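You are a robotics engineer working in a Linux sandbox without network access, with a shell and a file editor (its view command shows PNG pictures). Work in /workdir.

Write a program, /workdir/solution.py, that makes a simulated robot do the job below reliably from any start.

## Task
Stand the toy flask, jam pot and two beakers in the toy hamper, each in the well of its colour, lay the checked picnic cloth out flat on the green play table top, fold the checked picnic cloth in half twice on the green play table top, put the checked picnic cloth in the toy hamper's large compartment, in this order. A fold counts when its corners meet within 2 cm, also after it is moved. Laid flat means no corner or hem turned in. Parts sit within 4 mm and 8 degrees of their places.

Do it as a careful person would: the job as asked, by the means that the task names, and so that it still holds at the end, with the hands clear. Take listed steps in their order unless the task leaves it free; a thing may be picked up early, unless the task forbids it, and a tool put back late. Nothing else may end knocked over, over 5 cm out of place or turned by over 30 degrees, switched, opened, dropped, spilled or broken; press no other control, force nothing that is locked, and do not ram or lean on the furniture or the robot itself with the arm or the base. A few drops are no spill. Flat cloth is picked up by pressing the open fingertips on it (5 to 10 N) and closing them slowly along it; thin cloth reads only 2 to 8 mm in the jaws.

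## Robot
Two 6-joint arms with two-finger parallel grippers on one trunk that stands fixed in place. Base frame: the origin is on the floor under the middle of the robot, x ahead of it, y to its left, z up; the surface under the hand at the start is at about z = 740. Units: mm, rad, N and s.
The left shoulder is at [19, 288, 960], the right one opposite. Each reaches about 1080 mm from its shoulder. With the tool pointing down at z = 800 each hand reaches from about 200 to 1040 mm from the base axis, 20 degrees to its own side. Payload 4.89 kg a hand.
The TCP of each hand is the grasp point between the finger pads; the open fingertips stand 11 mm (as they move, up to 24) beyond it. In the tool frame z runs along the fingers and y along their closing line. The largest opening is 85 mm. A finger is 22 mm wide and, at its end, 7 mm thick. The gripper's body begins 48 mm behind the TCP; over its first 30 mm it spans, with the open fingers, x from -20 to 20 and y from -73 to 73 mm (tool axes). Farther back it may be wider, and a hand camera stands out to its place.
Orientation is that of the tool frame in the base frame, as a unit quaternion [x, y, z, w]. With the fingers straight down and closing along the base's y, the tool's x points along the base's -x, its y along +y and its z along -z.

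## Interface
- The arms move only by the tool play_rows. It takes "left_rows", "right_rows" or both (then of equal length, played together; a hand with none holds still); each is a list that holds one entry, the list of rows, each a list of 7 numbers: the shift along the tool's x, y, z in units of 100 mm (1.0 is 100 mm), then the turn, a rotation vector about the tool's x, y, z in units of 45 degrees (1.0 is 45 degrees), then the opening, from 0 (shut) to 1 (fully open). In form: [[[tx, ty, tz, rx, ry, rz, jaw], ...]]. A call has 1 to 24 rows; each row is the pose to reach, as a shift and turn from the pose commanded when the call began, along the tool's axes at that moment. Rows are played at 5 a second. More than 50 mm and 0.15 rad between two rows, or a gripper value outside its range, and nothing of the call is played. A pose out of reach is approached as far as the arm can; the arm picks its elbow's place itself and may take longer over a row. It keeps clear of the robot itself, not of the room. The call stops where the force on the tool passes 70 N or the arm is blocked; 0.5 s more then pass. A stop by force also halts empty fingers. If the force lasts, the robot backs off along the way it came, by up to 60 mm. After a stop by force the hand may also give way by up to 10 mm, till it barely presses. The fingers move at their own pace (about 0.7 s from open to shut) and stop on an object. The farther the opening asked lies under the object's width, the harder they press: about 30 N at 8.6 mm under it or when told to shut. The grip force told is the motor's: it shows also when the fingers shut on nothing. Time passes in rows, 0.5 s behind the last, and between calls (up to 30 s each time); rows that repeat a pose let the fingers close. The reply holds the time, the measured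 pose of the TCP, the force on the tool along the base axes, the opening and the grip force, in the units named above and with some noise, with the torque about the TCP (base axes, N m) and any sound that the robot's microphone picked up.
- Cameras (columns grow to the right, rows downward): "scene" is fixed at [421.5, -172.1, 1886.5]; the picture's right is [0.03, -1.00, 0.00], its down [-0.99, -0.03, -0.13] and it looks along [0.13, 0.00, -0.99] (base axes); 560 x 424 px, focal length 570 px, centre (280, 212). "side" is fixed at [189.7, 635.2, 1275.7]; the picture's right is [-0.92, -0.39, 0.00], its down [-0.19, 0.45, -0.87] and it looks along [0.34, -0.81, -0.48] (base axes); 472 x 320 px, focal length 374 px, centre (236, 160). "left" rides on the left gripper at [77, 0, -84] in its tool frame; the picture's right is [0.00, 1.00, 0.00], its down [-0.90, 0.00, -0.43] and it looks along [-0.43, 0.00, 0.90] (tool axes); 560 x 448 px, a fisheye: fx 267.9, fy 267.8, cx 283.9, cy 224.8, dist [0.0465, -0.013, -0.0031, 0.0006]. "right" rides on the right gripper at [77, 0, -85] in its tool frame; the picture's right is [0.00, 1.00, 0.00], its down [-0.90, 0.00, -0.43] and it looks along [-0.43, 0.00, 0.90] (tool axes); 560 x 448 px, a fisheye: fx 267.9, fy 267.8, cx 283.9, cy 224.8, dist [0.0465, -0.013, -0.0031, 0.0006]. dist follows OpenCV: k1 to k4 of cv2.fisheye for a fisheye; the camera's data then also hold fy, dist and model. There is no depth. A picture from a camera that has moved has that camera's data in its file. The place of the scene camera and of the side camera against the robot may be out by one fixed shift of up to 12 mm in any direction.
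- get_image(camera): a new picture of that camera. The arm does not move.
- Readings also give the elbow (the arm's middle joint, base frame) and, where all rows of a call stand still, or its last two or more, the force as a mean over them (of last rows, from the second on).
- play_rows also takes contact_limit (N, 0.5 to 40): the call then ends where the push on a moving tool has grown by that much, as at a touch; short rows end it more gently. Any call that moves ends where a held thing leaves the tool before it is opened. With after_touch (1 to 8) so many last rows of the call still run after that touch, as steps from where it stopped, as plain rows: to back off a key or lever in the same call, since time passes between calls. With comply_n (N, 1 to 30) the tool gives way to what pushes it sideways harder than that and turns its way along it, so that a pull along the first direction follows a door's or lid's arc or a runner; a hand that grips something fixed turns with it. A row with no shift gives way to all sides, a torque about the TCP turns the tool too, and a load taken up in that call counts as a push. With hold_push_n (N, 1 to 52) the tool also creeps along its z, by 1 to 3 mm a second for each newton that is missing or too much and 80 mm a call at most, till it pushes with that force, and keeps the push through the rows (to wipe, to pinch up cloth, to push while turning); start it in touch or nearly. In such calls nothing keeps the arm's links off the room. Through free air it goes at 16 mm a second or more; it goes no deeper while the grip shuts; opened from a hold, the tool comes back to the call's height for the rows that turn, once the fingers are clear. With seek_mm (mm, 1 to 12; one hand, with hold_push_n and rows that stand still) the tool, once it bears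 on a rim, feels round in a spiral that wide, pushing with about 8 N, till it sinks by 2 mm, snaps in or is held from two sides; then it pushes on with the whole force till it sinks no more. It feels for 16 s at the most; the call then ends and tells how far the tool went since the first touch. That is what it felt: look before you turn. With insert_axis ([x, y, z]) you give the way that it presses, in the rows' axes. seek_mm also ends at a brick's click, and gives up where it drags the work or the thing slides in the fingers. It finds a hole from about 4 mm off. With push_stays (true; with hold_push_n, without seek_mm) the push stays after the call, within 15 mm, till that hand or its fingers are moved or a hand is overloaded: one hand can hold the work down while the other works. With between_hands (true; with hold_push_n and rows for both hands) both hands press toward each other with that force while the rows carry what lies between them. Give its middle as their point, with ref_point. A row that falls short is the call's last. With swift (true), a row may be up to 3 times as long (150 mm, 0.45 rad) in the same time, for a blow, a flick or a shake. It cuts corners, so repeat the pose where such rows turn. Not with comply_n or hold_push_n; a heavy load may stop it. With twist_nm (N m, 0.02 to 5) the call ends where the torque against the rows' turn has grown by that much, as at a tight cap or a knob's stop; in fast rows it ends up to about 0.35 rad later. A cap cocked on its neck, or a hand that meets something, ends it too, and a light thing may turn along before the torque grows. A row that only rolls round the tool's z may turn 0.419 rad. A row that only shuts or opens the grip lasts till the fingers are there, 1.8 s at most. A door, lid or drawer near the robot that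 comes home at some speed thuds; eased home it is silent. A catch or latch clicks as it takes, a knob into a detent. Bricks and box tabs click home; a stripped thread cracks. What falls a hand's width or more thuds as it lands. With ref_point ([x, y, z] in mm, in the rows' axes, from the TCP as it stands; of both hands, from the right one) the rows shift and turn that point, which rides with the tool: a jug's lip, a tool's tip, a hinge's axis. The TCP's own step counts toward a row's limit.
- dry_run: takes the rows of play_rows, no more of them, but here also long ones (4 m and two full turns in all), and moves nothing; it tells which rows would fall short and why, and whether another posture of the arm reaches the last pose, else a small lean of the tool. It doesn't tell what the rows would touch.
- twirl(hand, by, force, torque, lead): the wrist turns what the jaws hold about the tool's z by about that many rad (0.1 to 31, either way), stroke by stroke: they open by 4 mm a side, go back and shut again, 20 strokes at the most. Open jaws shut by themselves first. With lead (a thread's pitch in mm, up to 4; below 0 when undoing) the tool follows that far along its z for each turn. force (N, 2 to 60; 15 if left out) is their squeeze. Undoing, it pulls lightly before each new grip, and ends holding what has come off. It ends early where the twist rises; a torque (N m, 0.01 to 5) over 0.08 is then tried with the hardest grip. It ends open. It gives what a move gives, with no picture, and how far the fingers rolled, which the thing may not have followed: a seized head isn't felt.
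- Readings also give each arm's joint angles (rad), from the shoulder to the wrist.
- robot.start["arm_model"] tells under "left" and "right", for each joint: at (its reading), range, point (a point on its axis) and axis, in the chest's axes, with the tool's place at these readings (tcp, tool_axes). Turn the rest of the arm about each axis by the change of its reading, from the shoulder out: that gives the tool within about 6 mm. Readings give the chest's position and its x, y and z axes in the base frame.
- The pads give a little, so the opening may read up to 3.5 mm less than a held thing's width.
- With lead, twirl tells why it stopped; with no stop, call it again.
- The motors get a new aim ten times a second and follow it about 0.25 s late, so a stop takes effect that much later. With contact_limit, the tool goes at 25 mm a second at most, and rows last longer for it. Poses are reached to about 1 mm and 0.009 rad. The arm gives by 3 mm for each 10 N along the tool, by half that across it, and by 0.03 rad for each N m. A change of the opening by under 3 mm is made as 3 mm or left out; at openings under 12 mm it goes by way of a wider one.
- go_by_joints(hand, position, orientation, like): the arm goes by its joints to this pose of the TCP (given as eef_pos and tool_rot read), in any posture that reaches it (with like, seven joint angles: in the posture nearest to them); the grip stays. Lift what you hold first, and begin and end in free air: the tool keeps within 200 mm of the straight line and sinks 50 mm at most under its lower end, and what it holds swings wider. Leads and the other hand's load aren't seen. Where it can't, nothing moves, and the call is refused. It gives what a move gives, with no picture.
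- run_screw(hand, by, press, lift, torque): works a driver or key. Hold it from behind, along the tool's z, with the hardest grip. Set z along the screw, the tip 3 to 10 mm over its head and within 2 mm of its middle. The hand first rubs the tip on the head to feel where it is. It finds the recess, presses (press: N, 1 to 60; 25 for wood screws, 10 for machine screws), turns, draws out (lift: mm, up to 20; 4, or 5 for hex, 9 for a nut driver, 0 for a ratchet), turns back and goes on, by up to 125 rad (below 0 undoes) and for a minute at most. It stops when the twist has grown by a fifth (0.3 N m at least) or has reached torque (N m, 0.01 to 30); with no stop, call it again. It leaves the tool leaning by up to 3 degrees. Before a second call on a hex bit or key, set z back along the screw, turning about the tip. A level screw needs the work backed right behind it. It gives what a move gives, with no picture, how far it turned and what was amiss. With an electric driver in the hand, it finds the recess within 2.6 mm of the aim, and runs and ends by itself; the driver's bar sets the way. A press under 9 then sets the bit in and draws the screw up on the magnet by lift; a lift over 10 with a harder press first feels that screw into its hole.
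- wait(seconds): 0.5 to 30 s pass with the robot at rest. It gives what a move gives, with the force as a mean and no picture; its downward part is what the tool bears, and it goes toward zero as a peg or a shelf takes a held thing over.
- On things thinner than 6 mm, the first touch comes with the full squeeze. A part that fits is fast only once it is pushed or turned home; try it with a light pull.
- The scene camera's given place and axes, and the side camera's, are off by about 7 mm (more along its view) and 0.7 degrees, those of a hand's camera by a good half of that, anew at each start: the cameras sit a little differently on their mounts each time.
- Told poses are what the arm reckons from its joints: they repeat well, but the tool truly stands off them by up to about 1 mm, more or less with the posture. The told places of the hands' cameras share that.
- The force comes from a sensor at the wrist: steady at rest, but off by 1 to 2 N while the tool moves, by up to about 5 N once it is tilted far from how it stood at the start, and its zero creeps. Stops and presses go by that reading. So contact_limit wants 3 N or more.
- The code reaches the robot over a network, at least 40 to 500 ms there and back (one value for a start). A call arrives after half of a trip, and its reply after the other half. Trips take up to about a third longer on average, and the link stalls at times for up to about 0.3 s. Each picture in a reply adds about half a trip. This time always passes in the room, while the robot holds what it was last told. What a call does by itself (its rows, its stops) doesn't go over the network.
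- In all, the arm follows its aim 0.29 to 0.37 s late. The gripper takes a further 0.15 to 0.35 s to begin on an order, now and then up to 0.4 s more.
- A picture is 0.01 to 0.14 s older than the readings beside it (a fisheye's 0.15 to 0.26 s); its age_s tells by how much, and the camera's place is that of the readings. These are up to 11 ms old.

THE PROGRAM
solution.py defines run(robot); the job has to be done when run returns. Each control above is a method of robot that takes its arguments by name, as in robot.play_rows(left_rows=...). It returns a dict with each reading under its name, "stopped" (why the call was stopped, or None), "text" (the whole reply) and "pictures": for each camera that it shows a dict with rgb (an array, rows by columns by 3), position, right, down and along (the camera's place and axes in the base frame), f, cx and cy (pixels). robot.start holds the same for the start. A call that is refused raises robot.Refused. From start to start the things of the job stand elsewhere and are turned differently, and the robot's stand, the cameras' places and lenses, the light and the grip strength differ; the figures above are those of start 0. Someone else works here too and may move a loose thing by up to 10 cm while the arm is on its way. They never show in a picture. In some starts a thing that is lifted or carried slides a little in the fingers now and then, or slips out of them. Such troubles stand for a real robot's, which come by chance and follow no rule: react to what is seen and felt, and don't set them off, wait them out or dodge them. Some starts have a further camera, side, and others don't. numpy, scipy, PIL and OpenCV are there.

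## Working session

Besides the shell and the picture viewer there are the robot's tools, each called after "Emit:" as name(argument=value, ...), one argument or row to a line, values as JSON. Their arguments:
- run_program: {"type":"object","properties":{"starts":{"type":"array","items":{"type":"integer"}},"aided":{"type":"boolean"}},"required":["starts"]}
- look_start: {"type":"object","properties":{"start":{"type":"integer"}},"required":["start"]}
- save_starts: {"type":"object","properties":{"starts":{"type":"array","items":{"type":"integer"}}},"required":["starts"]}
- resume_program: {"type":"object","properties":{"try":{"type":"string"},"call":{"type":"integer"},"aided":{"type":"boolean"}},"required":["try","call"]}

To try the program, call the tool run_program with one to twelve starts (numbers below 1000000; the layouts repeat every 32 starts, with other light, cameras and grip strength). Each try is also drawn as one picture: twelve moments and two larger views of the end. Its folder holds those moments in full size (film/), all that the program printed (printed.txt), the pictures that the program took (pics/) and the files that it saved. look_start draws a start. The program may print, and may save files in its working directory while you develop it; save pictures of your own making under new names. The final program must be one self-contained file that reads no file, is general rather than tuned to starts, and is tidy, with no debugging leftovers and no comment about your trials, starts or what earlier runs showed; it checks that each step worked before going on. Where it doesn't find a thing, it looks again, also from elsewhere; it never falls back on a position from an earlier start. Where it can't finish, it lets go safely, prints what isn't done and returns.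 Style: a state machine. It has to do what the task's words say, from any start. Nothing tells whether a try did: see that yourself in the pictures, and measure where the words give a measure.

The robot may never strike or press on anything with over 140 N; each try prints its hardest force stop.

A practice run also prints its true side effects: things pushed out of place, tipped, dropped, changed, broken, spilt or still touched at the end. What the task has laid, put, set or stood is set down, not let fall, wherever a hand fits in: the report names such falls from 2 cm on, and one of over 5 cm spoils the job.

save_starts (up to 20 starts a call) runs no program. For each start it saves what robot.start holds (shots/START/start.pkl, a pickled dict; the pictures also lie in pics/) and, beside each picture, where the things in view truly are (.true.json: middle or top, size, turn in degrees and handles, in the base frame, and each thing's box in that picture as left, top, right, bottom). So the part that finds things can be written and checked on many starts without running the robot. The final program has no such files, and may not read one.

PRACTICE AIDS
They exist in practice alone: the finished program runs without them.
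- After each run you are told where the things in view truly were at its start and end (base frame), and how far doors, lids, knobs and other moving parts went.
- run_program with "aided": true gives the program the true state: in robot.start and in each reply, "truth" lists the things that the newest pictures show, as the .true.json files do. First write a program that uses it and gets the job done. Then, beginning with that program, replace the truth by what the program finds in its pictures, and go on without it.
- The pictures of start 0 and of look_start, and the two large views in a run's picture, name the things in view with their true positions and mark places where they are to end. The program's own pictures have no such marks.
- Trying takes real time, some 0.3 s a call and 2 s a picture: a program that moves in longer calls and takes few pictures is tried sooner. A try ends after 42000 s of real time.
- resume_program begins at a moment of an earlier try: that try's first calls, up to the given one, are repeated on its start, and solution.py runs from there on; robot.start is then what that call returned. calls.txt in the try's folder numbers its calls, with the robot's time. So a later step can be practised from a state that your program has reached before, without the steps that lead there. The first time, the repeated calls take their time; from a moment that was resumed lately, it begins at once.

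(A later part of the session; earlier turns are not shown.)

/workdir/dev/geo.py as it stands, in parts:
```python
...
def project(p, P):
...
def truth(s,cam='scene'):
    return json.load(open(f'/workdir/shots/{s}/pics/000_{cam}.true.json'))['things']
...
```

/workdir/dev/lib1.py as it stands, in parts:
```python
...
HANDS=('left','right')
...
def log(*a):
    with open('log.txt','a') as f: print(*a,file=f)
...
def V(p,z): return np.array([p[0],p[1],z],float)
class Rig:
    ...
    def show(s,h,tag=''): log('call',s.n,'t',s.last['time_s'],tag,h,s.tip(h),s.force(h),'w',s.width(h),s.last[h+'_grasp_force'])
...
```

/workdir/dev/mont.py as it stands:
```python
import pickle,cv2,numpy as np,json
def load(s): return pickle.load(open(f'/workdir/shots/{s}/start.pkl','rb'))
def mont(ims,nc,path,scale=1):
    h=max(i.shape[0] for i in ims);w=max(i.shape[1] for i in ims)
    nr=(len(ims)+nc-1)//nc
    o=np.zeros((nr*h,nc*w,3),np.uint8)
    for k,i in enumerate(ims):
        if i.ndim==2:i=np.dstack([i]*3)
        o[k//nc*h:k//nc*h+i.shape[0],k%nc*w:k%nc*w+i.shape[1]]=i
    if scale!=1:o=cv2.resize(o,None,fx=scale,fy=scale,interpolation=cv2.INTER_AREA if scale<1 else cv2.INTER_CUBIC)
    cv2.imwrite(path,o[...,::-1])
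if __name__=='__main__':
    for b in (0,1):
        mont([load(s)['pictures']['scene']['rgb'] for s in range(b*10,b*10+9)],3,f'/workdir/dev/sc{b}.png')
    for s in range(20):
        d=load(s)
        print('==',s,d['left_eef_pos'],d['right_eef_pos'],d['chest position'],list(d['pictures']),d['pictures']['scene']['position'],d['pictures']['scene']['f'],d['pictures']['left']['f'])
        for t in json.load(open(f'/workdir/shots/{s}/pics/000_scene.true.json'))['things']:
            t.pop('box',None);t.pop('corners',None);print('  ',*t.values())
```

```bash
cd /workdir/dev
python3 -c "
from geo import *;from mont import *
for s in [20, 21, 22, 23, 24, 25, 26, 27, 28, 29, 30, 31, 32, 33, 46, 47, 78, 79, 1000, 5003]:
    d=load(s);T=[]
    for c in d['pictures']:
        if len(truth(s,c))>len(T):T=truth(s,c)
    h=[t for t in T if t['name']=='toy hamper'][0]
    print(s,len(d['pictures']),h['centre'],h['yaw'],[(int(t['centre'][0]),int(t['centre'][1])) for t in T[:5]],T[4].get('own_corners',[0,0])[1])
"
```

```text
20 4 [750.0, 83.0, 755.0] -90.0 [(853, -128), (651, -120), (762, -111), (933, -57), (688, -284)] [612.0, -212.0, 741.0]
21 4 [650.0, 83.0, 755.0] -90.0 [(572, -76), (775, -183), (752, -115), (669, -59), (712, -320)] [622.0, -260.0, 741.0]
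22 4 [500.0, 83.0, 755.0] -90.0 [(649, -198), (621, -115), (377, -98), (554, -82), (485, -326)] [436.0, -223.0, 741.0]
23 4 [650.0, 33.0, 755.0] -90.0 [(546, -156), (751, -181), (864, -109), (684, -117), (688, -318)] [631.0, -237.0, 741.0]
24 4 [500.0, -117.0, 755.0] -90.0 [(355, -280), (560, -306), (471, -333), (665, -337), (465, -483)] [413.0, -385.0, 741.0]
25 4 [650.0, 33.0, 755.0] -90.0 [(628, -117), (705, -138), (767, -169), (532, -155), (723, -359)] [648.0, -279.0, 741.0]
26 4 [650.0, 33.0, 755.0] -90.0 [(526, -120), (728, -176), (619, -171), (847, -215), (635, -362)] [530.0, -311.0, 741.0]
27 4 [600.0, 83.0, 755.0] -90.0 [(626, -116), (695, -112), (768, -161), (546, -90), (552, -321)] [492.0, -238.0, 741.0]
28 4 [500.0, 83.0, 755.0] -90.0 [(389, -100), (649, -71), (652, -158), (561, -93), (541, -323)] [469.0, -250.0, 741.0]
29 4 [700.0, 83.0, 755.0] -90.0 [(630, -84), (765, -137), (571, -138), (743, -68), (650, -357)] [618.0, -241.0, 741.0]
30 4 [600.0, -17.0, 755.0] -90.0 [(469, -226), (624, -231), (553, -190), (724, -240), (539, -430)] [431.0, -377.0, 741.0]
31 4 [600.0, -17.0, 755.0] -90.0 [(591, -214), (801, -181), (519, -235), (722, -238), (554, -455)] [514.0, -363.0, 741.0]
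32 4 [600.0, 83.0, 755.0] -90.0 [(512, -102), (659, -127), (632, -62), (704, -64), (604, -351)] [530.0, -272.0, 741.0]
33 4 [750.0, 33.0, 755.0] -90.0 [(726, -188), (792, -192), (918, -211), (839, -130), (797, -394)] [720.0, -307.0, 741.0]
46 4 [650.0, -167.0, 755.0] -90.0 [(778, -351), (708, -382), (571, -341), (662, -319), (654, -569)] [551.0, -518.0, 741.0]
47 4 [850.0, 33.0, 755.0] -90.0 [(779, -178), (973, -121), (943, -181), (870, -194), (833, -321)] [777.0, -232.0, 741.0]
78 4 [650.0, -167.0, 755.0] -90.0 [(778, -351), (708, -382), (571, -341), (662, -319), (654, -569)] [551.0, -518.0, 741.0]
79 4 [850.0, 33.0, 755.0] -90.0 [(779, -178), (973, -121), (943, -181), (870, -194), (833, -321)] [777.0, -232.0, 741.0]
1000 4 [600.0, 83.0, 755.0] -90.0 [(542, -133), (696, -130), (792, -92), (466, -136), (669, -260)] [601.0, -171.0, 741.0]
5003 4 [750.0, 33.0, 755.0] -90.0 [(632, -155), (881, -129), (718, -128), (817, -110), (807, -374)] [724.0, -297.0, 741.0]
```

```bash
cd /workdir/dev; cat > col.py <<'E'
from geo import *;from mont import *
import os
S=sorted(int(s) for s in os.listdir('../shots'))
ims=[];tab=[]
for s in S:
    d=load(s)
    for cam in ('right','left','scene'):
        p=d['pictures'][cam];T=truth(s,cam)
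        t=[t for t in truth(s) if 'table' in t['name']][0]['top']
        X,Y=np.meshgrid(np.arange(-230,230,10),np.arange(-390,160,10))
        uv=project(p,np.stack([X+t[0],Y+t[1],X*0+740],-1)).reshape(-1,2).astype(int)
        uv=uv[(uv>=0).all(1)&(uv[:,0]<560)&(uv[:,1]<420)]
        c=cv2.GaussianBlur(p['rgb'],(0,0),1)[uv[:,1],uv[:,0]].astype(float)+4
        a=np.log(c[:,0]/c[:,1]);b=np.log(c[:,2]/c[:,1]);k=(a+b<-.2)&(a<0)
        tab.append([s,np.median(a[k]),np.median(b[k]),np.median(c[k,1]),np.percentile(a[k],98),np.percentile(c[k,1],98)])
tab=np.array(tab);np.set_printoptions(precision=2,suppress=True)
print(np.percentile(tab[:,1:],[0,5,50,95,100],axis=0))
o=np.argsort(tab[:,4])[::-1][:8].tolist()+np.argsort(tab[:,1])[:2].tolist()+np.argsort(tab[:,3])[:2].tolist()
print([(S[i//3],i%3) for i in o])
mont([load(S[i//3])['pictures'][('right','left','scene')[i%3]]['rgb'] for i in o],4,'m.png',.8)
E
python3 col.py
```

```text
[[ -0.29  -0.24  74.    -0.23 167.  ]
 [ -0.25  -0.22  78.    -0.19 179.95]
 [ -0.18  -0.16 117.    -0.11 214.  ]
 [ -0.11  -0.1  173.05  -0.05 253.51]
 [ -0.09  -0.09 211.    -0.04 258.  ]]
[(6, 2), (29, 0), (78, 2), (4, 1), (3, 0), (5003, 2), (15, 1), (14, 1), (22, 0), (46, 0), (8, 0), (29, 2)]
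```

View /workdir/dev/m.png

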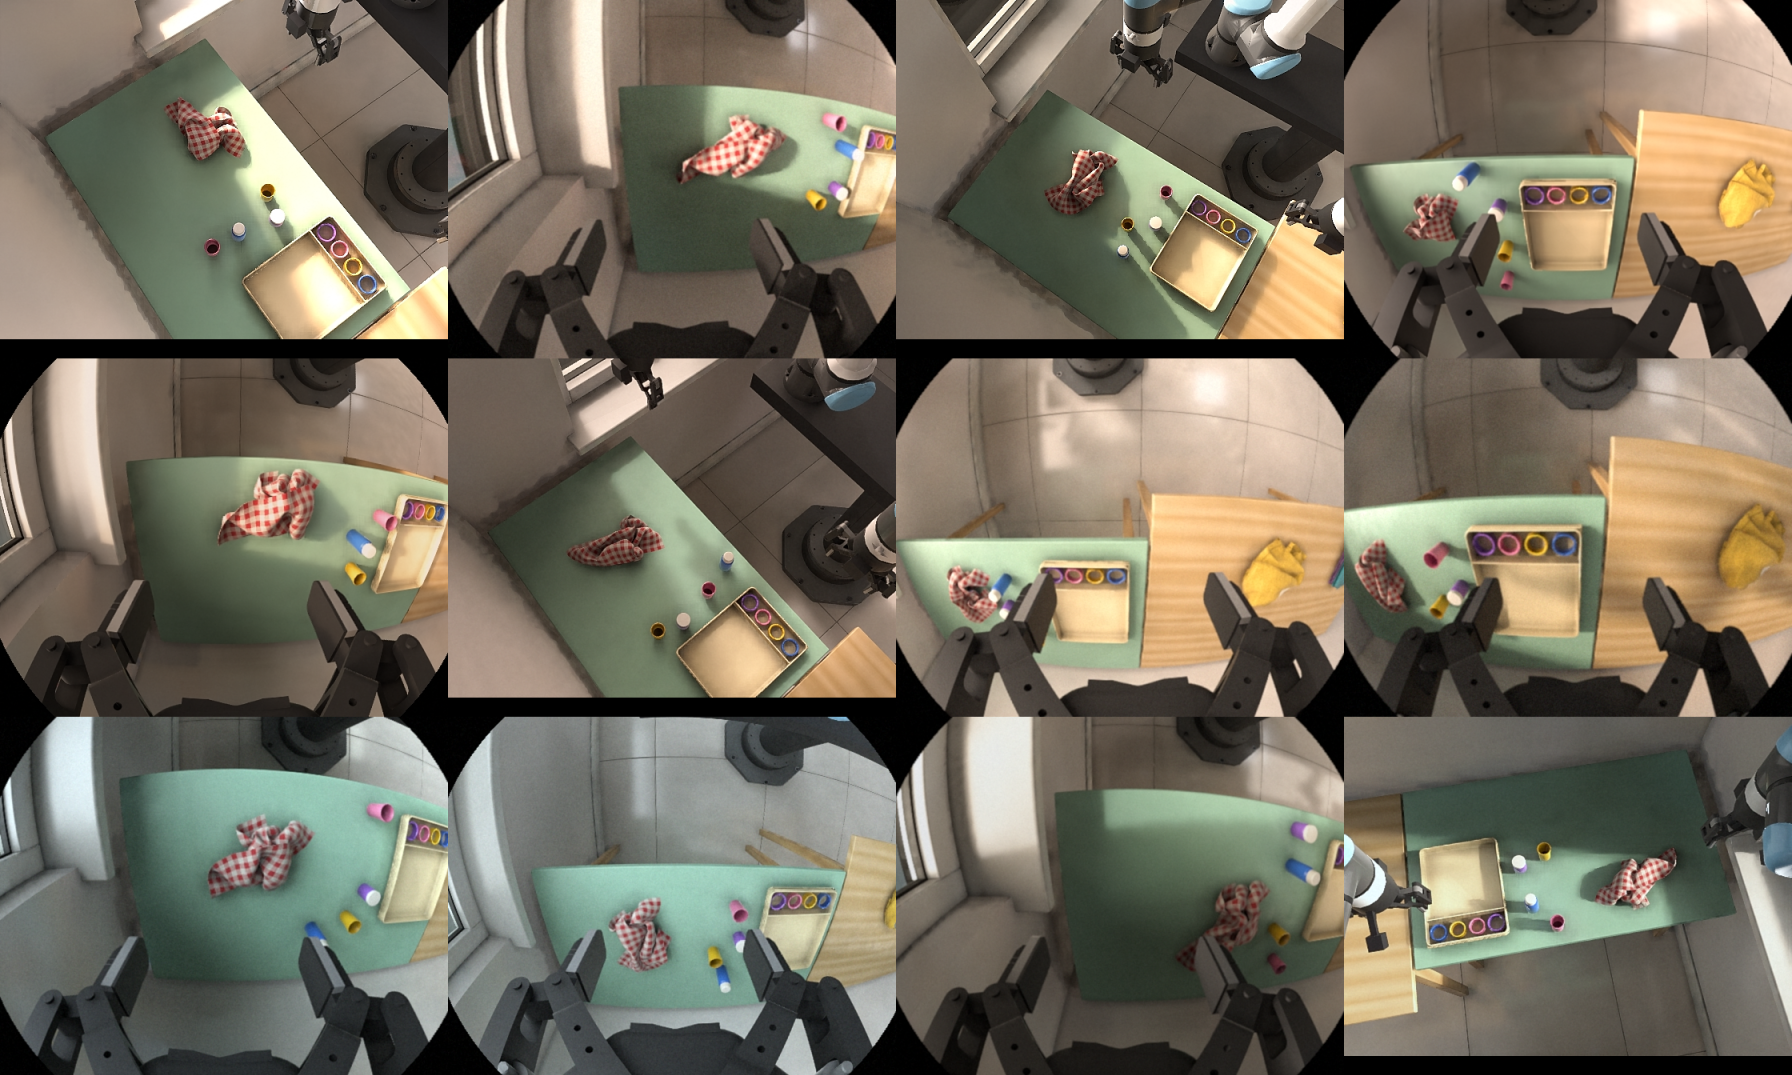

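```bash
cd /workdir/dev; cat > p1_base.py <<'E'
"""Packs the toy hamper: four toys into their wells, then the picnic cloth, laid flat and folded twice.

Lengths are in mm and angles in rad. Hands are aimed by their tip, the point between the ends of the
shut fingers.
"""
from collections import namedtuple
from itertools import combinations, permutations

import cv2
import numpy as np
from scipy.optimize import least_squares, minimize
from scipy.spatial.transform import Rotation

LEFT, RIGHT = HANDS = ("left", "right")
UP = np.array([0.0, 0.0, 1.0])

# The robot
TIP = 24.0
FULL_OPENING = 85.0
FINGER_HALF_WIDTH = 11.0
ARM_BASE = {LEFT: np.array([60.0, 420.0, 960.0]), RIGHT: np.array([60.0, -420.0, 960.0])}
UPPER_ARM, FOREARM, WRIST_LINK, WRIST_OFFSET, WRIST_TO_TIP = 425.0, 392.0, 100.0, 134.0, 266.0
LONGEST_STRETCH = 806.0
WIDEST_ROLL = 2.7
CAMERA_MOUNT = np.array([77.0, 0.0, -84.0 - TIP])

# The table, which stands in a corner of the room
TABLE_Z = 740.0
TABLE_HALF = np.array([245.0, 405.0])
GAP_TO_BACK_WALL, GAP_TO_SIDE_WALL, SILL_Z = 20.0, 45.0, 850.0


class Trouble(Exception):
    """A step did not go as planned; the state machine looks again and goes on from what it sees."""


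class Slipped(Trouble):
    """What a hand held has left it."""


# ---------------------------------------------------------------------------------------- geometry

def norm(v):
    return np.linalg.norm(v, axis=-1)


def unit(v):
    v = np.asarray(v, float)
    return v / np.maximum(norm(v), 1e-9)[..., None]


def at(point, z):
    """The point, or the points, put at height z."""
    point = np.asarray(point, float)
    return np.concatenate([point[..., :2], np.full(point.shape[:-1] + (1,), float(z))], axis=-1)


def heading(angle):
    return np.stack([np.cos(angle), np.sin(angle)], axis=-1)


def bearing(v):
    return np.arctan2(v[..., 1], v[..., 0])


def left_of(v):
    return np.stack([-v[..., 1], v[..., 0]], axis=-1)


def wrap(angle):
    return (angle + np.pi) % (2 * np.pi) - np.pi


def turn(vector):
    return cv2.Rodrigues(np.asarray(vector, float))[0]


def turn_between(a, b):
    """The rotation vector, in the axes of a, that takes orientation a to b."""
    return Rotation.from_matrix(a.T @ b).as_rotvec()


def pointing_down(yaw, lean=0.0):
    """Fingers down and closing across the heading yaw; lean swings them forward along that heading."""
    c, s, cl, sl = np.cos(yaw), np.sin(yaw), np.cos(lean), np.sin(lean)
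    return np.array([[-c * cl, -s, c * sl], [-s * cl, c, s * sl], [-sl, 0.0, -cl]])


def leaned(rot, towards, angle):
    """The orientation with its fingers swung by the angle towards a level direction."""
    return turn(at(-left_of(unit(towards[:2])) * angle, 0)) @ rot


class Frame(namedtuple("Frame", "origin yaw")):
    """Level axes: x away from the robot, y to the left."""

    def world(self, local):
        local = np.asarray(local, float)
        ahead = heading(self.yaw)
        return self.origin + local[..., :1] * ahead + local[..., 1:2] * left_of(ahead)

    def local(self, world):
        offset = np.asarray(world, float)[..., :2] - self.origin
        ahead = heading(self.yaw)
        return np.stack([offset @ ahead, offset @ left_of(ahead)], axis=-1)


Pose = namedtuple("Pose", "tip rot opening", defaults=(None, None, None))


# ---------------------------------------------------------------------------------------- the arms

class Posture:
    """Where an arm's links are when its hand has a given pose, as a chain of balls."""

    RADII = np.array([14, 24, 40, 44, 48, 52, 50, 50, 50, 50, 46, 46, 50, 62, 24], float)

    def __init__(self, hand, tip, rot):
        base, side = ARM_BASE[hand], 1.0 if hand == LEFT else -1.0
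        along = rot[:, 2]
        centre = tip - WRIST_TO_TIP * along
        distance = max(np.hypot(*(centre - base)[:2]), WRIST_OFFSET + 1)
        angle = bearing(centre - base) + side * np.arcsin(WRIST_OFFSET / distance)
        out = np.array([np.cos(angle), np.sin(angle), 0.0])
        inward = side * np.array([out[1], -out[0], 0.0])
        link = unit(UP * (along @ out) - out * along[2])
        second = centre - WRIST_LINK * link
        first = second - WRIST_OFFSET * inward
        self.stretch = float(norm(first - base))
        self.roll = abs(np.arctan2(link @ rot[:, 1], -link @ rot[:, 0]))
        line = (first - base) / self.stretch
        reach = min((UPPER_ARM ** 2 - FOREARM ** 2 + self.stretch ** 2) / (2 * self.stretch), UPPER_ARM)
        rise = np.sqrt(UPPER_ARM ** 2 - reach ** 2)
        elbow = base + reach * line + rise * (UP * (line @ out) - out * line[2])
        self.balls = np.array([*(tip - back * along for back in (20, 55, 110, 160, 210)), centre,
                               (centre + second) / 2, second, (first + second) / 2, first,
                               *(first + (elbow - first) * part for part in (0.25, 0.5, 0.75, 1.0)),
                               tip + rot @ CAMERA_MOUNT])

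    @property
    def in_reach(self):
        return 200 < self.stretch <= LONGEST_STRETCH and self.roll <= WIDEST_ROLL

    def room_clearance(self, table):
        x, y = table.local(self.balls).T
        side_gap = np.where(self.balls[:, 2] - self.RADII > SILL_Z, GAP_TO_SIDE_WALL, 0.0)
        gaps = np.minimum(TABLE_HALF[0] + GAP_TO_BACK_WALL - x, y + TABLE_HALF[1] + side_gap)
        return float(np.min(gaps - self.RADII))

    def clearance_to(self, other):
        gaps = norm(self.balls[:, None] - other.balls) - self.RADII[:, None] - self.RADII
        return float(gaps.min())


def can_reach(hand, tip, rot, table):
    posture = Posture(hand, tip, rot)
    return posture.in_reach and posture.room_clearance(table) > 8


def reaching(hand, tip, rot, table, most=1.0):
    """The orientation leaned no more than it takes to reach the tip and clear the walls, or None."""
    for angle in np.arange(0.0, most + 0.01, 0.1):
        for towards in (tip - ARM_BASE[hand], -left_of(heading(table.yaw))):
            candidate = leaned(rot, towards, angle)
            if can_reach(hand, tip, candidate, table):
                return candidate
    return None


class Arms:
    """The robot's controls in terms of poses in the base frame."""

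    ROWS_IN_A_CALL = 24

    def __init__(self, robot):
        self.robot = robot
        self.readings = dict(robot.start)
        self.asked = {hand: min(self.width(hand), FULL_OPENING) for hand in HANDS}
        self.mount_error = {hand: np.zeros(6) for hand in HANDS}

    def rot(self, hand):
        return Rotation.from_quat(self.readings[hand + "_tool_rot"]).as_matrix()

    def tcp(self, hand):
        return np.array(self.readings[hand + "_eef_pos"], float)

    def tip(self, hand):
        return self.tcp(hand) + TIP * self.rot(hand)[:, 2]

    def width(self, hand):
        return float(self.readings[hand + "_width"])

    def pose(self, hand):
        return Pose(self.tip(hand), self.rot(hand), self.asked[hand])

    def look(self, camera):
        reply = self.robot.get_image(camera=camera)
        self.readings.update(reply)
        return View(reply["pictures"][camera], self.mount_error.get(camera))

    def wait(self, seconds):
        self.readings.update(self.robot.wait(seconds=seconds))

    def move(self, *stations, step=42.0, hold=0, **options):
        """Goes straight from station to station, each a Pose by hand; tells whether a touch ended it."""
        now = {hand: self.pose(hand) for station in stations for hand in station}
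        tracks = {hand: [] for hand in now}
        for station in stations:
            goals = {hand: Pose(*(old if new is None else new for old, new in zip(now[hand], station.get(hand, Pose()))))
                     for hand in now}
            turns = {hand: turn_between(now[hand].rot, goals[hand].rot) for hand in now}
            count = max(1, *(int(np.ceil(max(norm(goals[hand].tip - now[hand].tip) / step, norm(turns[hand]) / 0.125)))
                             for hand in now))
            for hand, goal in goals.items():
                tip, rot, _ = now[hand]
                tracks[hand] += [Pose(tip + (goal.tip - tip) * part, rot @ turn(turns[hand] * part), goal.opening)
                                 for part in np.arange(1, count + 1) / count]
            now = goals
        return self.play({hand: track + track[-1:] * hold for hand, track in tracks.items()}, **options)

    def play(self, tracks, **options):
        length = len(next(iter(tracks.values())))
        for first in range(0, length, self.ROWS_IN_A_CALL):
            part = {hand: track[first:first + self.ROWS_IN_A_CALL] for hand, track in tracks.items()}
            rows = {hand + "_rows": [[self.row(hand, pose) for pose in track]] for hand, track in part.items()}
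            try:
                reply = self.robot.play_rows(**rows, **options)
            except self.robot.Refused as refusal:
                raise Trouble(f"a move was refused: {refusal}") from refusal
            self.readings.update(reply)
            self.asked.update({hand: track[-1].opening for hand, track in part.items()})
            why = reply["stopped"]
            if why and "left the tool" in why:
                raise Slipped(why)
            if why and "contact_limit" in options:
                return True
            if why:
                raise Trouble(why)
            for hand, track in part.items():
                off = norm(self.tip(hand) - track[-1].tip) + 200 * norm(turn_between(self.rot(hand), track[-1].rot))
                if off > 12 and "hold_push_n" not in options:
                    raise Trouble(f"the {hand} hand fell short of its pose")
        return False

    def row(self, hand, pose):
        rot = self.rot(hand)
        shift = rot.T @ (pose.tip - TIP * pose.rot[:, 2] - self.tcp(hand))
        values = (*shift / 100, *turn_between(rot, pose.rot) / (np.pi / 4), pose.opening / FULL_OPENING)
        return [round(float(value), 5) for value in values]

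E
cat > p2_vision.py <<'E'

# ---------------------------------------------------------------------------------------- pictures

TABLE_CHROMA = np.array([-0.20, -0.14])
OWN_FINGERS = np.array([(0, 448), (70, 328), (125, 322), (165, 266), (206, 266), (206, 335), (188, 355), (215, 392),
                        (353, 392), (380, 355), (362, 335), (362, 266), (403, 266), (443, 322), (498, 328), (560, 440),
                        (560, 448)], np.int32)
CIRCLE = heading(np.linspace(0, 2 * np.pi, 28, endpoint=False))


def ramp(value, low, high):
    return np.clip((value - low) / (high - low), 0.0, 1.0)


class View:
    """One picture with its camera. Colours are judged against the table's green, which shows the cast."""

    def __init__(self, picture, mount_error=None):
        self.picture = picture
        self.fisheye = picture.get("model") == "fisheye"
        self.focal = np.array([picture["f"], picture.get("fy", picture["f"])])
        self.middle = np.array([picture["cx"], picture["cy"]]) - 0.5
        self.remount(np.zeros(6) if mount_error is None else mount_error)
        self.rgb = np.asarray(picture["rgb"], np.float32)
        self.log = np.log(cv2.GaussianBlur(self.rgb, (0, 0), 0.7) + 4)
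        red, blue = self.log[..., 0] - self.log[..., 1], self.log[..., 2] - self.log[..., 1]
        self.green = (red + blue < -0.17) & (red < -0.02) & (blue < -0.02)
        cast = [np.median(c[self.green]) for c in (red, blue)] - TABLE_CHROMA if self.green.sum() > 2000 else (0, 0)
        self.red, self.blue = red - np.float32(cast[0]), blue - np.float32(cast[1])
        self.clear = np.ones(red.shape, np.float32)
        if self.fisheye:
            self.clear = cv2.circle(0 * self.clear, tuple(int(c) for c in self.middle), 290, 1, -1)
            cv2.fillPoly(self.clear, [OWN_FINGERS], 0)

    def remount(self, error):
        """Corrects the camera's told place by a shift and a turn in its own axes."""
        axes = np.column_stack([self.picture[name] for name in ("right", "down", "along")])
        self.position = np.asarray(self.picture["position"]) + axes @ error[:3]
        self.axes = axes @ turn(error[3:])

    def bend(self, angle):
        return np.polyval([*self.picture["dist"][::-1], 1.0], angle ** 2)

    def project(self, points):
        seen = (np.asarray(points, float) - self.position) @ self.axes
        if not self.fisheye:
            return self.middle + self.focal * seen[..., :2] / np.maximum(seen[..., 2:], 1.0)
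        angle = np.arctan2(norm(seen[..., :2]), seen[..., 2])
        return self.middle + self.focal * unit(seen[..., :2]) * (angle * self.bend(np.minimum(angle, 1.4)))[..., None]

    def on_level(self, pixels, z):
        """The points at height z that the pixels show."""
        flat = (np.asarray(pixels, float) - self.middle) / self.focal
        if self.fisheye:
            angle = norm(flat)
            for _ in range(6):
                angle = norm(flat) / self.bend(angle)
            flat = unit(flat) * np.tan(np.minimum(angle, 1.5))[..., None]
        rays = at(flat, 1.0) @ self.axes.T
        return self.position + rays * ((z - self.position[2]) / np.minimum(rays[..., 2:], -1e-3))

    def sample(self, layers, points):
        """The values of the picture's layers at a grid of points."""
        pixels = self.project(points).astype(np.float32)
        return [cv2.remap(np.asarray(layer, np.float32), pixels, None, cv2.INTER_LINEAR) for layer in layers]

    def colour(self, name):
        """How surely, from 0 to 1, each pixel has the named colour."""
        red, blue = self.red, self.blue
        if name == "blue":
            return ramp(blue - red, 0.25, 0.55) * ramp(-red, 0.05, 0.15) * ramp(blue, 0.0, 0.15)
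        if name == "yellow":
            return ramp(-blue, 0.33, 0.55) * ramp(red, -0.08, 0.0)
        if name == "purple":
            return ramp(blue, 0.1, 0.3) * ramp(red, -0.02, 0.06) * ramp(blue - red, 0.0, 0.08)
        if name == "pink":
            return ramp(red, 0.05, 0.25) * ramp(blue - 0.22 * red, -0.02, 0.04) * ramp(red - blue, -0.04, 0.04)
        return ramp(red, 0.25, 0.45) * ramp(0.22 * red - np.abs(blue), -0.02, 0.04)


class Map:
    """A grid of points on a level; rows run along the frame's x and columns along its y."""

    def __init__(self, frame, half, pitch, z=TABLE_Z):
        self.frame, self.half, self.pitch = frame, np.asarray(half, float), pitch
        x, y = (np.arange(-h, h + pitch / 2, pitch) for h in self.half)
        self.points = at(frame.world(np.stack(np.meshgrid(x, y, indexing="ij"), axis=-1)), z)

    def world(self, cells):
        return self.frame.world(np.asarray(cells, float) * self.pitch - self.half)

    def cells(self, points):
        return (self.frame.local(points) + self.half) / self.pitch


def find_table(views, guess=None):
    """The frame in the middle of the table top: the rectangle of its size that holds the most green."""
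    if guess is None:
        grid = Map(Frame(np.array([750.0, 0.0]), 0.0), (750, 1100), 6.0)
    else:
        grid = Map(guess, TABLE_HALF + 80, 3.0)
    layers = np.array([view.sample([view.green * view.clear, view.clear], grid.points) for view in views]).max(axis=0)
    votes = 2 * layers[0] - layers[1]
    size = tuple(int(round(2 * half / grid.pitch)) | 1 for half in TABLE_HALF[::-1])
    middle = tuple((np.array(votes.shape[::-1]) - 1) / 2)
    best = (0.2, None)
    for degrees in np.arange(-30, 31, 2.0) if guess is None else np.arange(-3, 3.1, 0.5):
        turned = cv2.warpAffine(votes, cv2.getRotationMatrix2D(middle, -degrees, 1), votes.shape[::-1])
        _, score, _, cell = cv2.minMaxLoc(cv2.blur(turned, size, borderType=cv2.BORDER_CONSTANT))
        if score > best[0]:
            frame = Frame(grid.frame.origin, grid.frame.yaw + np.radians(degrees))
            best = (score, Frame(frame.world(np.array(cell[::-1]) * grid.pitch - grid.half), frame.yaw))
    return best[1]


class Patch:
    """An enlarged part of a colour layer, against which drawn outlines of a body are scored."""

    ZOOM = 3

    def __init__(self, view, layer, around, radius):
        self.view = view
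        ball = view.project(around + radius * np.vstack([view.axes.T, -view.axes.T]))
        self.corner = ball.min(axis=0)
        size = np.clip(np.ptp(ball, axis=0) * self.ZOOM, 8, 1200).astype(int)
        shift = np.column_stack([np.eye(2) / self.ZOOM, self.corner])
        self.votes = cv2.warpAffine(np.asarray(layer, np.float32), shift, tuple(size),
                                    flags=cv2.INTER_LINEAR | cv2.WARP_INVERSE_MAP)

    def cover(self, points):
        """The pixels inside the outline of the points."""
        pixels = (self.view.project(points) - self.corner) * self.ZOOM
        hull = cv2.convexHull(np.round(pixels * 16).astype(np.int32))
        return cv2.fillConvexPoly(np.zeros(self.votes.shape, np.uint8), hull, 1, shift=4)

    def fit(self, draw, start, steps):
        """The numbers for which draw covers the colour best, and how much of that drawing is coloured."""
        def misfit(numbers):
            drawn = draw(numbers)
            return -cv2.mean(self.votes, drawn)[0] * cv2.countNonZero(drawn)

        start = np.asarray(start, float)
        for scale in (1.0, -0.3):
            simplex = np.vstack([0 * start, scale * np.eye(len(start))])
            found = minimize(lambda change: misfit(start + change * steps), 0 * start, method="Nelder-Mead",
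                             options={"initial_simplex": simplex, "xatol": 0.03, "fatol": np.inf, "maxfev": 150})
            start = start + found.x * steps
        return start, (1 + cv2.mean(self.votes, draw(start))[0]) / 2, -found.fun


def disc(centre, axis, radius):
    across = unit(np.cross(axis, [0.6, 0.8, 0.0] if abs(axis[2]) > 0.5 else UP))
    return centre + radius * CIRCLE @ np.array([across, np.cross(axis, across)])

E
cat > fit1.py <<'E'
exec(open('p1_base.py').read()+open('p2_vision.py').read())
from mont import *;from geo import truth
import os,time
np.set_printoptions(precision=1,suppress=True,linewidth=200)
S=sorted(int(s) for s in os.listdir('../shots'));err=[];ims=[]
t0=time.time()
for s in S:
    d=load(s);V={c:View(p) for c,p in d['pictures'].items() if c!='side'}
    t=[t for t in truth(s) if 'table' in t['name']][0]['top']
    f=find_table(V.values());err.append([*(f.origin-t[:2]),np.degrees(f.yaw)])
    if s in (0,3,4,6,8,15,22,29):
        v=V['left'];o=np.zeros_like(v.rgb)
        for n,c in dict(blue=(0,80,255),yellow=(255,255,0),purple=(150,0,255),pink=(255,150,200),red=(255,0,0)).items():o+=v.colour(n)[...,None]*c
        o[...,1]+=v.green*60;o+=(1-v.clear[...,None])*v.rgb*.8
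        ims.append(np.clip(o,0,255).astype(np.uint8))
print(np.abs(err).max(0),np.mean(err,0),(time.time()-t0)/len(S))
mont(ims,4,'m.png',.8)
E
python3 fit1.py
```

```text
[15.6 15.   2. ] [-4.8  1.2  0.1] 0.06969956755638122
```

View /workdir/dev/m.png

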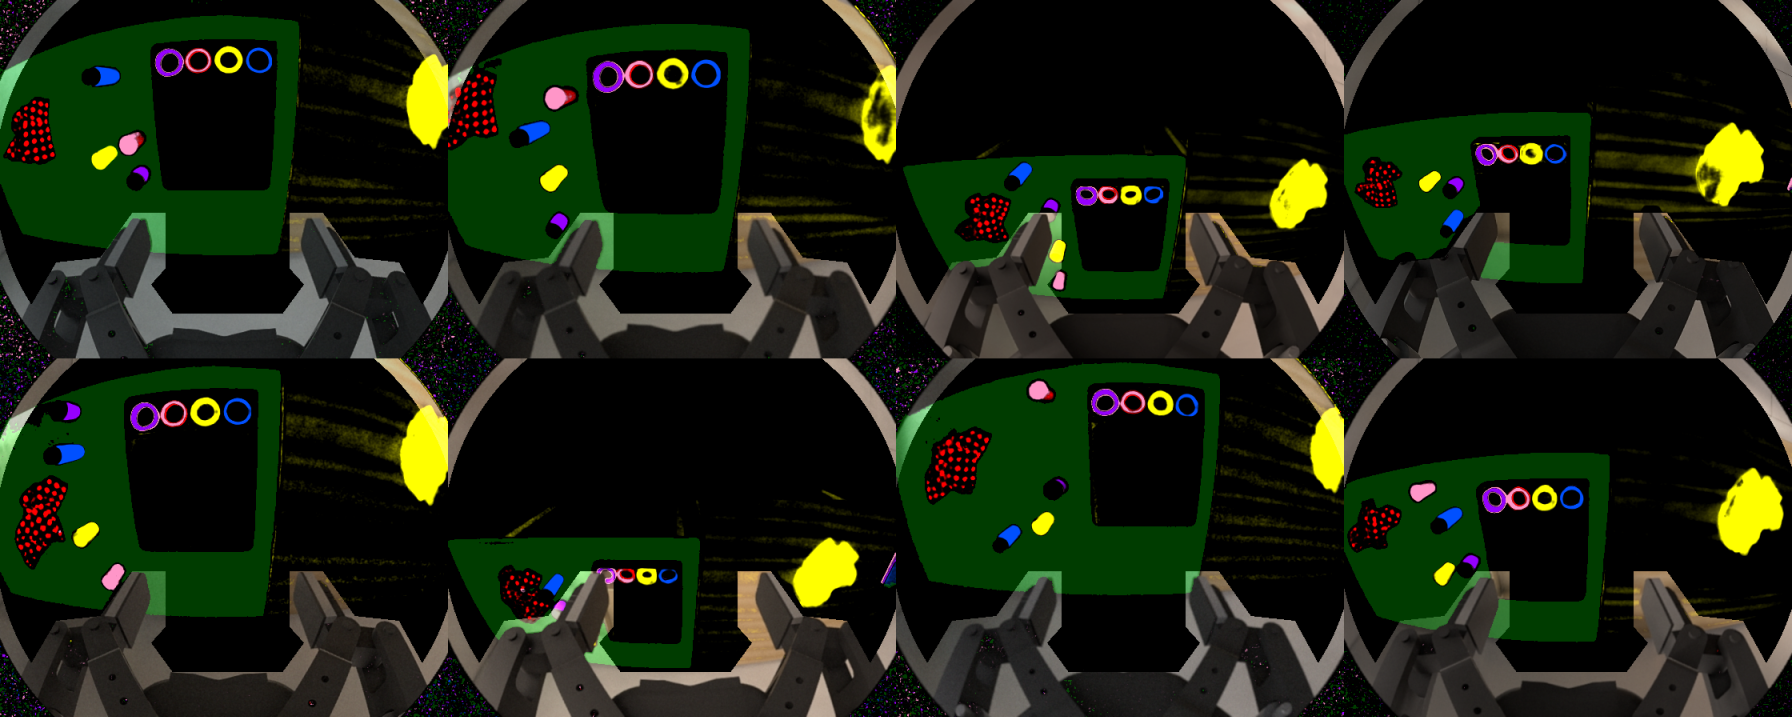

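```bash
cd /workdir/dev; cat > fit2.py <<'E'
exec(open('p1_base.py').read()+open('p2_vision.py').read())
from mont import *;from geo import truth
import os,time
np.set_printoptions(precision=2,suppress=True,linewidth=200)
S=sorted(int(s) for s in os.listdir('../shots'));rows=[]
W=dict(blue=(74,(-1,0,1)),yellow=(25,(.5,.5,-1)),pink=(-24,(.7,-1,.5)),purple=(-73,(.2,-1,.8)))
A=heading(np.linspace(0,2*np.pi,60,endpoint=False))
for s in S:
    v=View(load(s)['pictures']['left']);h=np.array([t for t in truth(s,'left') if t['name']=='toy hamper'][0]['centre'])
    if norm(v.position[:2]-h[:2]+[97,0])>140: continue
    r=[]
    for n,(y,w) in W.items():
        lay=v.rgb@np.array(w,np.float32)
        f=lambda q:-v.sample([lay],at(h[:2]+q[:2]+(q[2]+np.array([-1,0,1]))[:,None,None]*A,760))[0].mean()
        g=min(([x,y+dy,19.5] for x in range(-109,-84,2) for dy in range(-12,13,2)),key=lambda q:f(np.array(q)))
        r.append(minimize(f,g,method='Nelder-Mead').x)
    rows.append([np.array(r),v.position-at(h,760)])
R=np.array([r[0] for r in rows]);P=np.array([r[1] for r in rows])
print(len(R),R.mean(0),R.std(0),(R-R.mean(1,keepdims=True)).std(0))
E
python3 fit2.py
```

```text
25 [[-97.63  71.48  18.26]
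 [-97.54  23.72  17.53]
 [-97.43 -24.    17.59]
 [-97.34 -71.37  19.21]] [[3.99 3.53 0.25]
 [3.98 3.56 0.25]
 [3.95 3.67 0.21]
 [3.97 3.86 0.25]] [[0.35 0.84 0.08]
 [0.15 0.32 0.1 ]
 [0.13 0.32 0.08]
 [0.36 0.82 0.1 ]]
```

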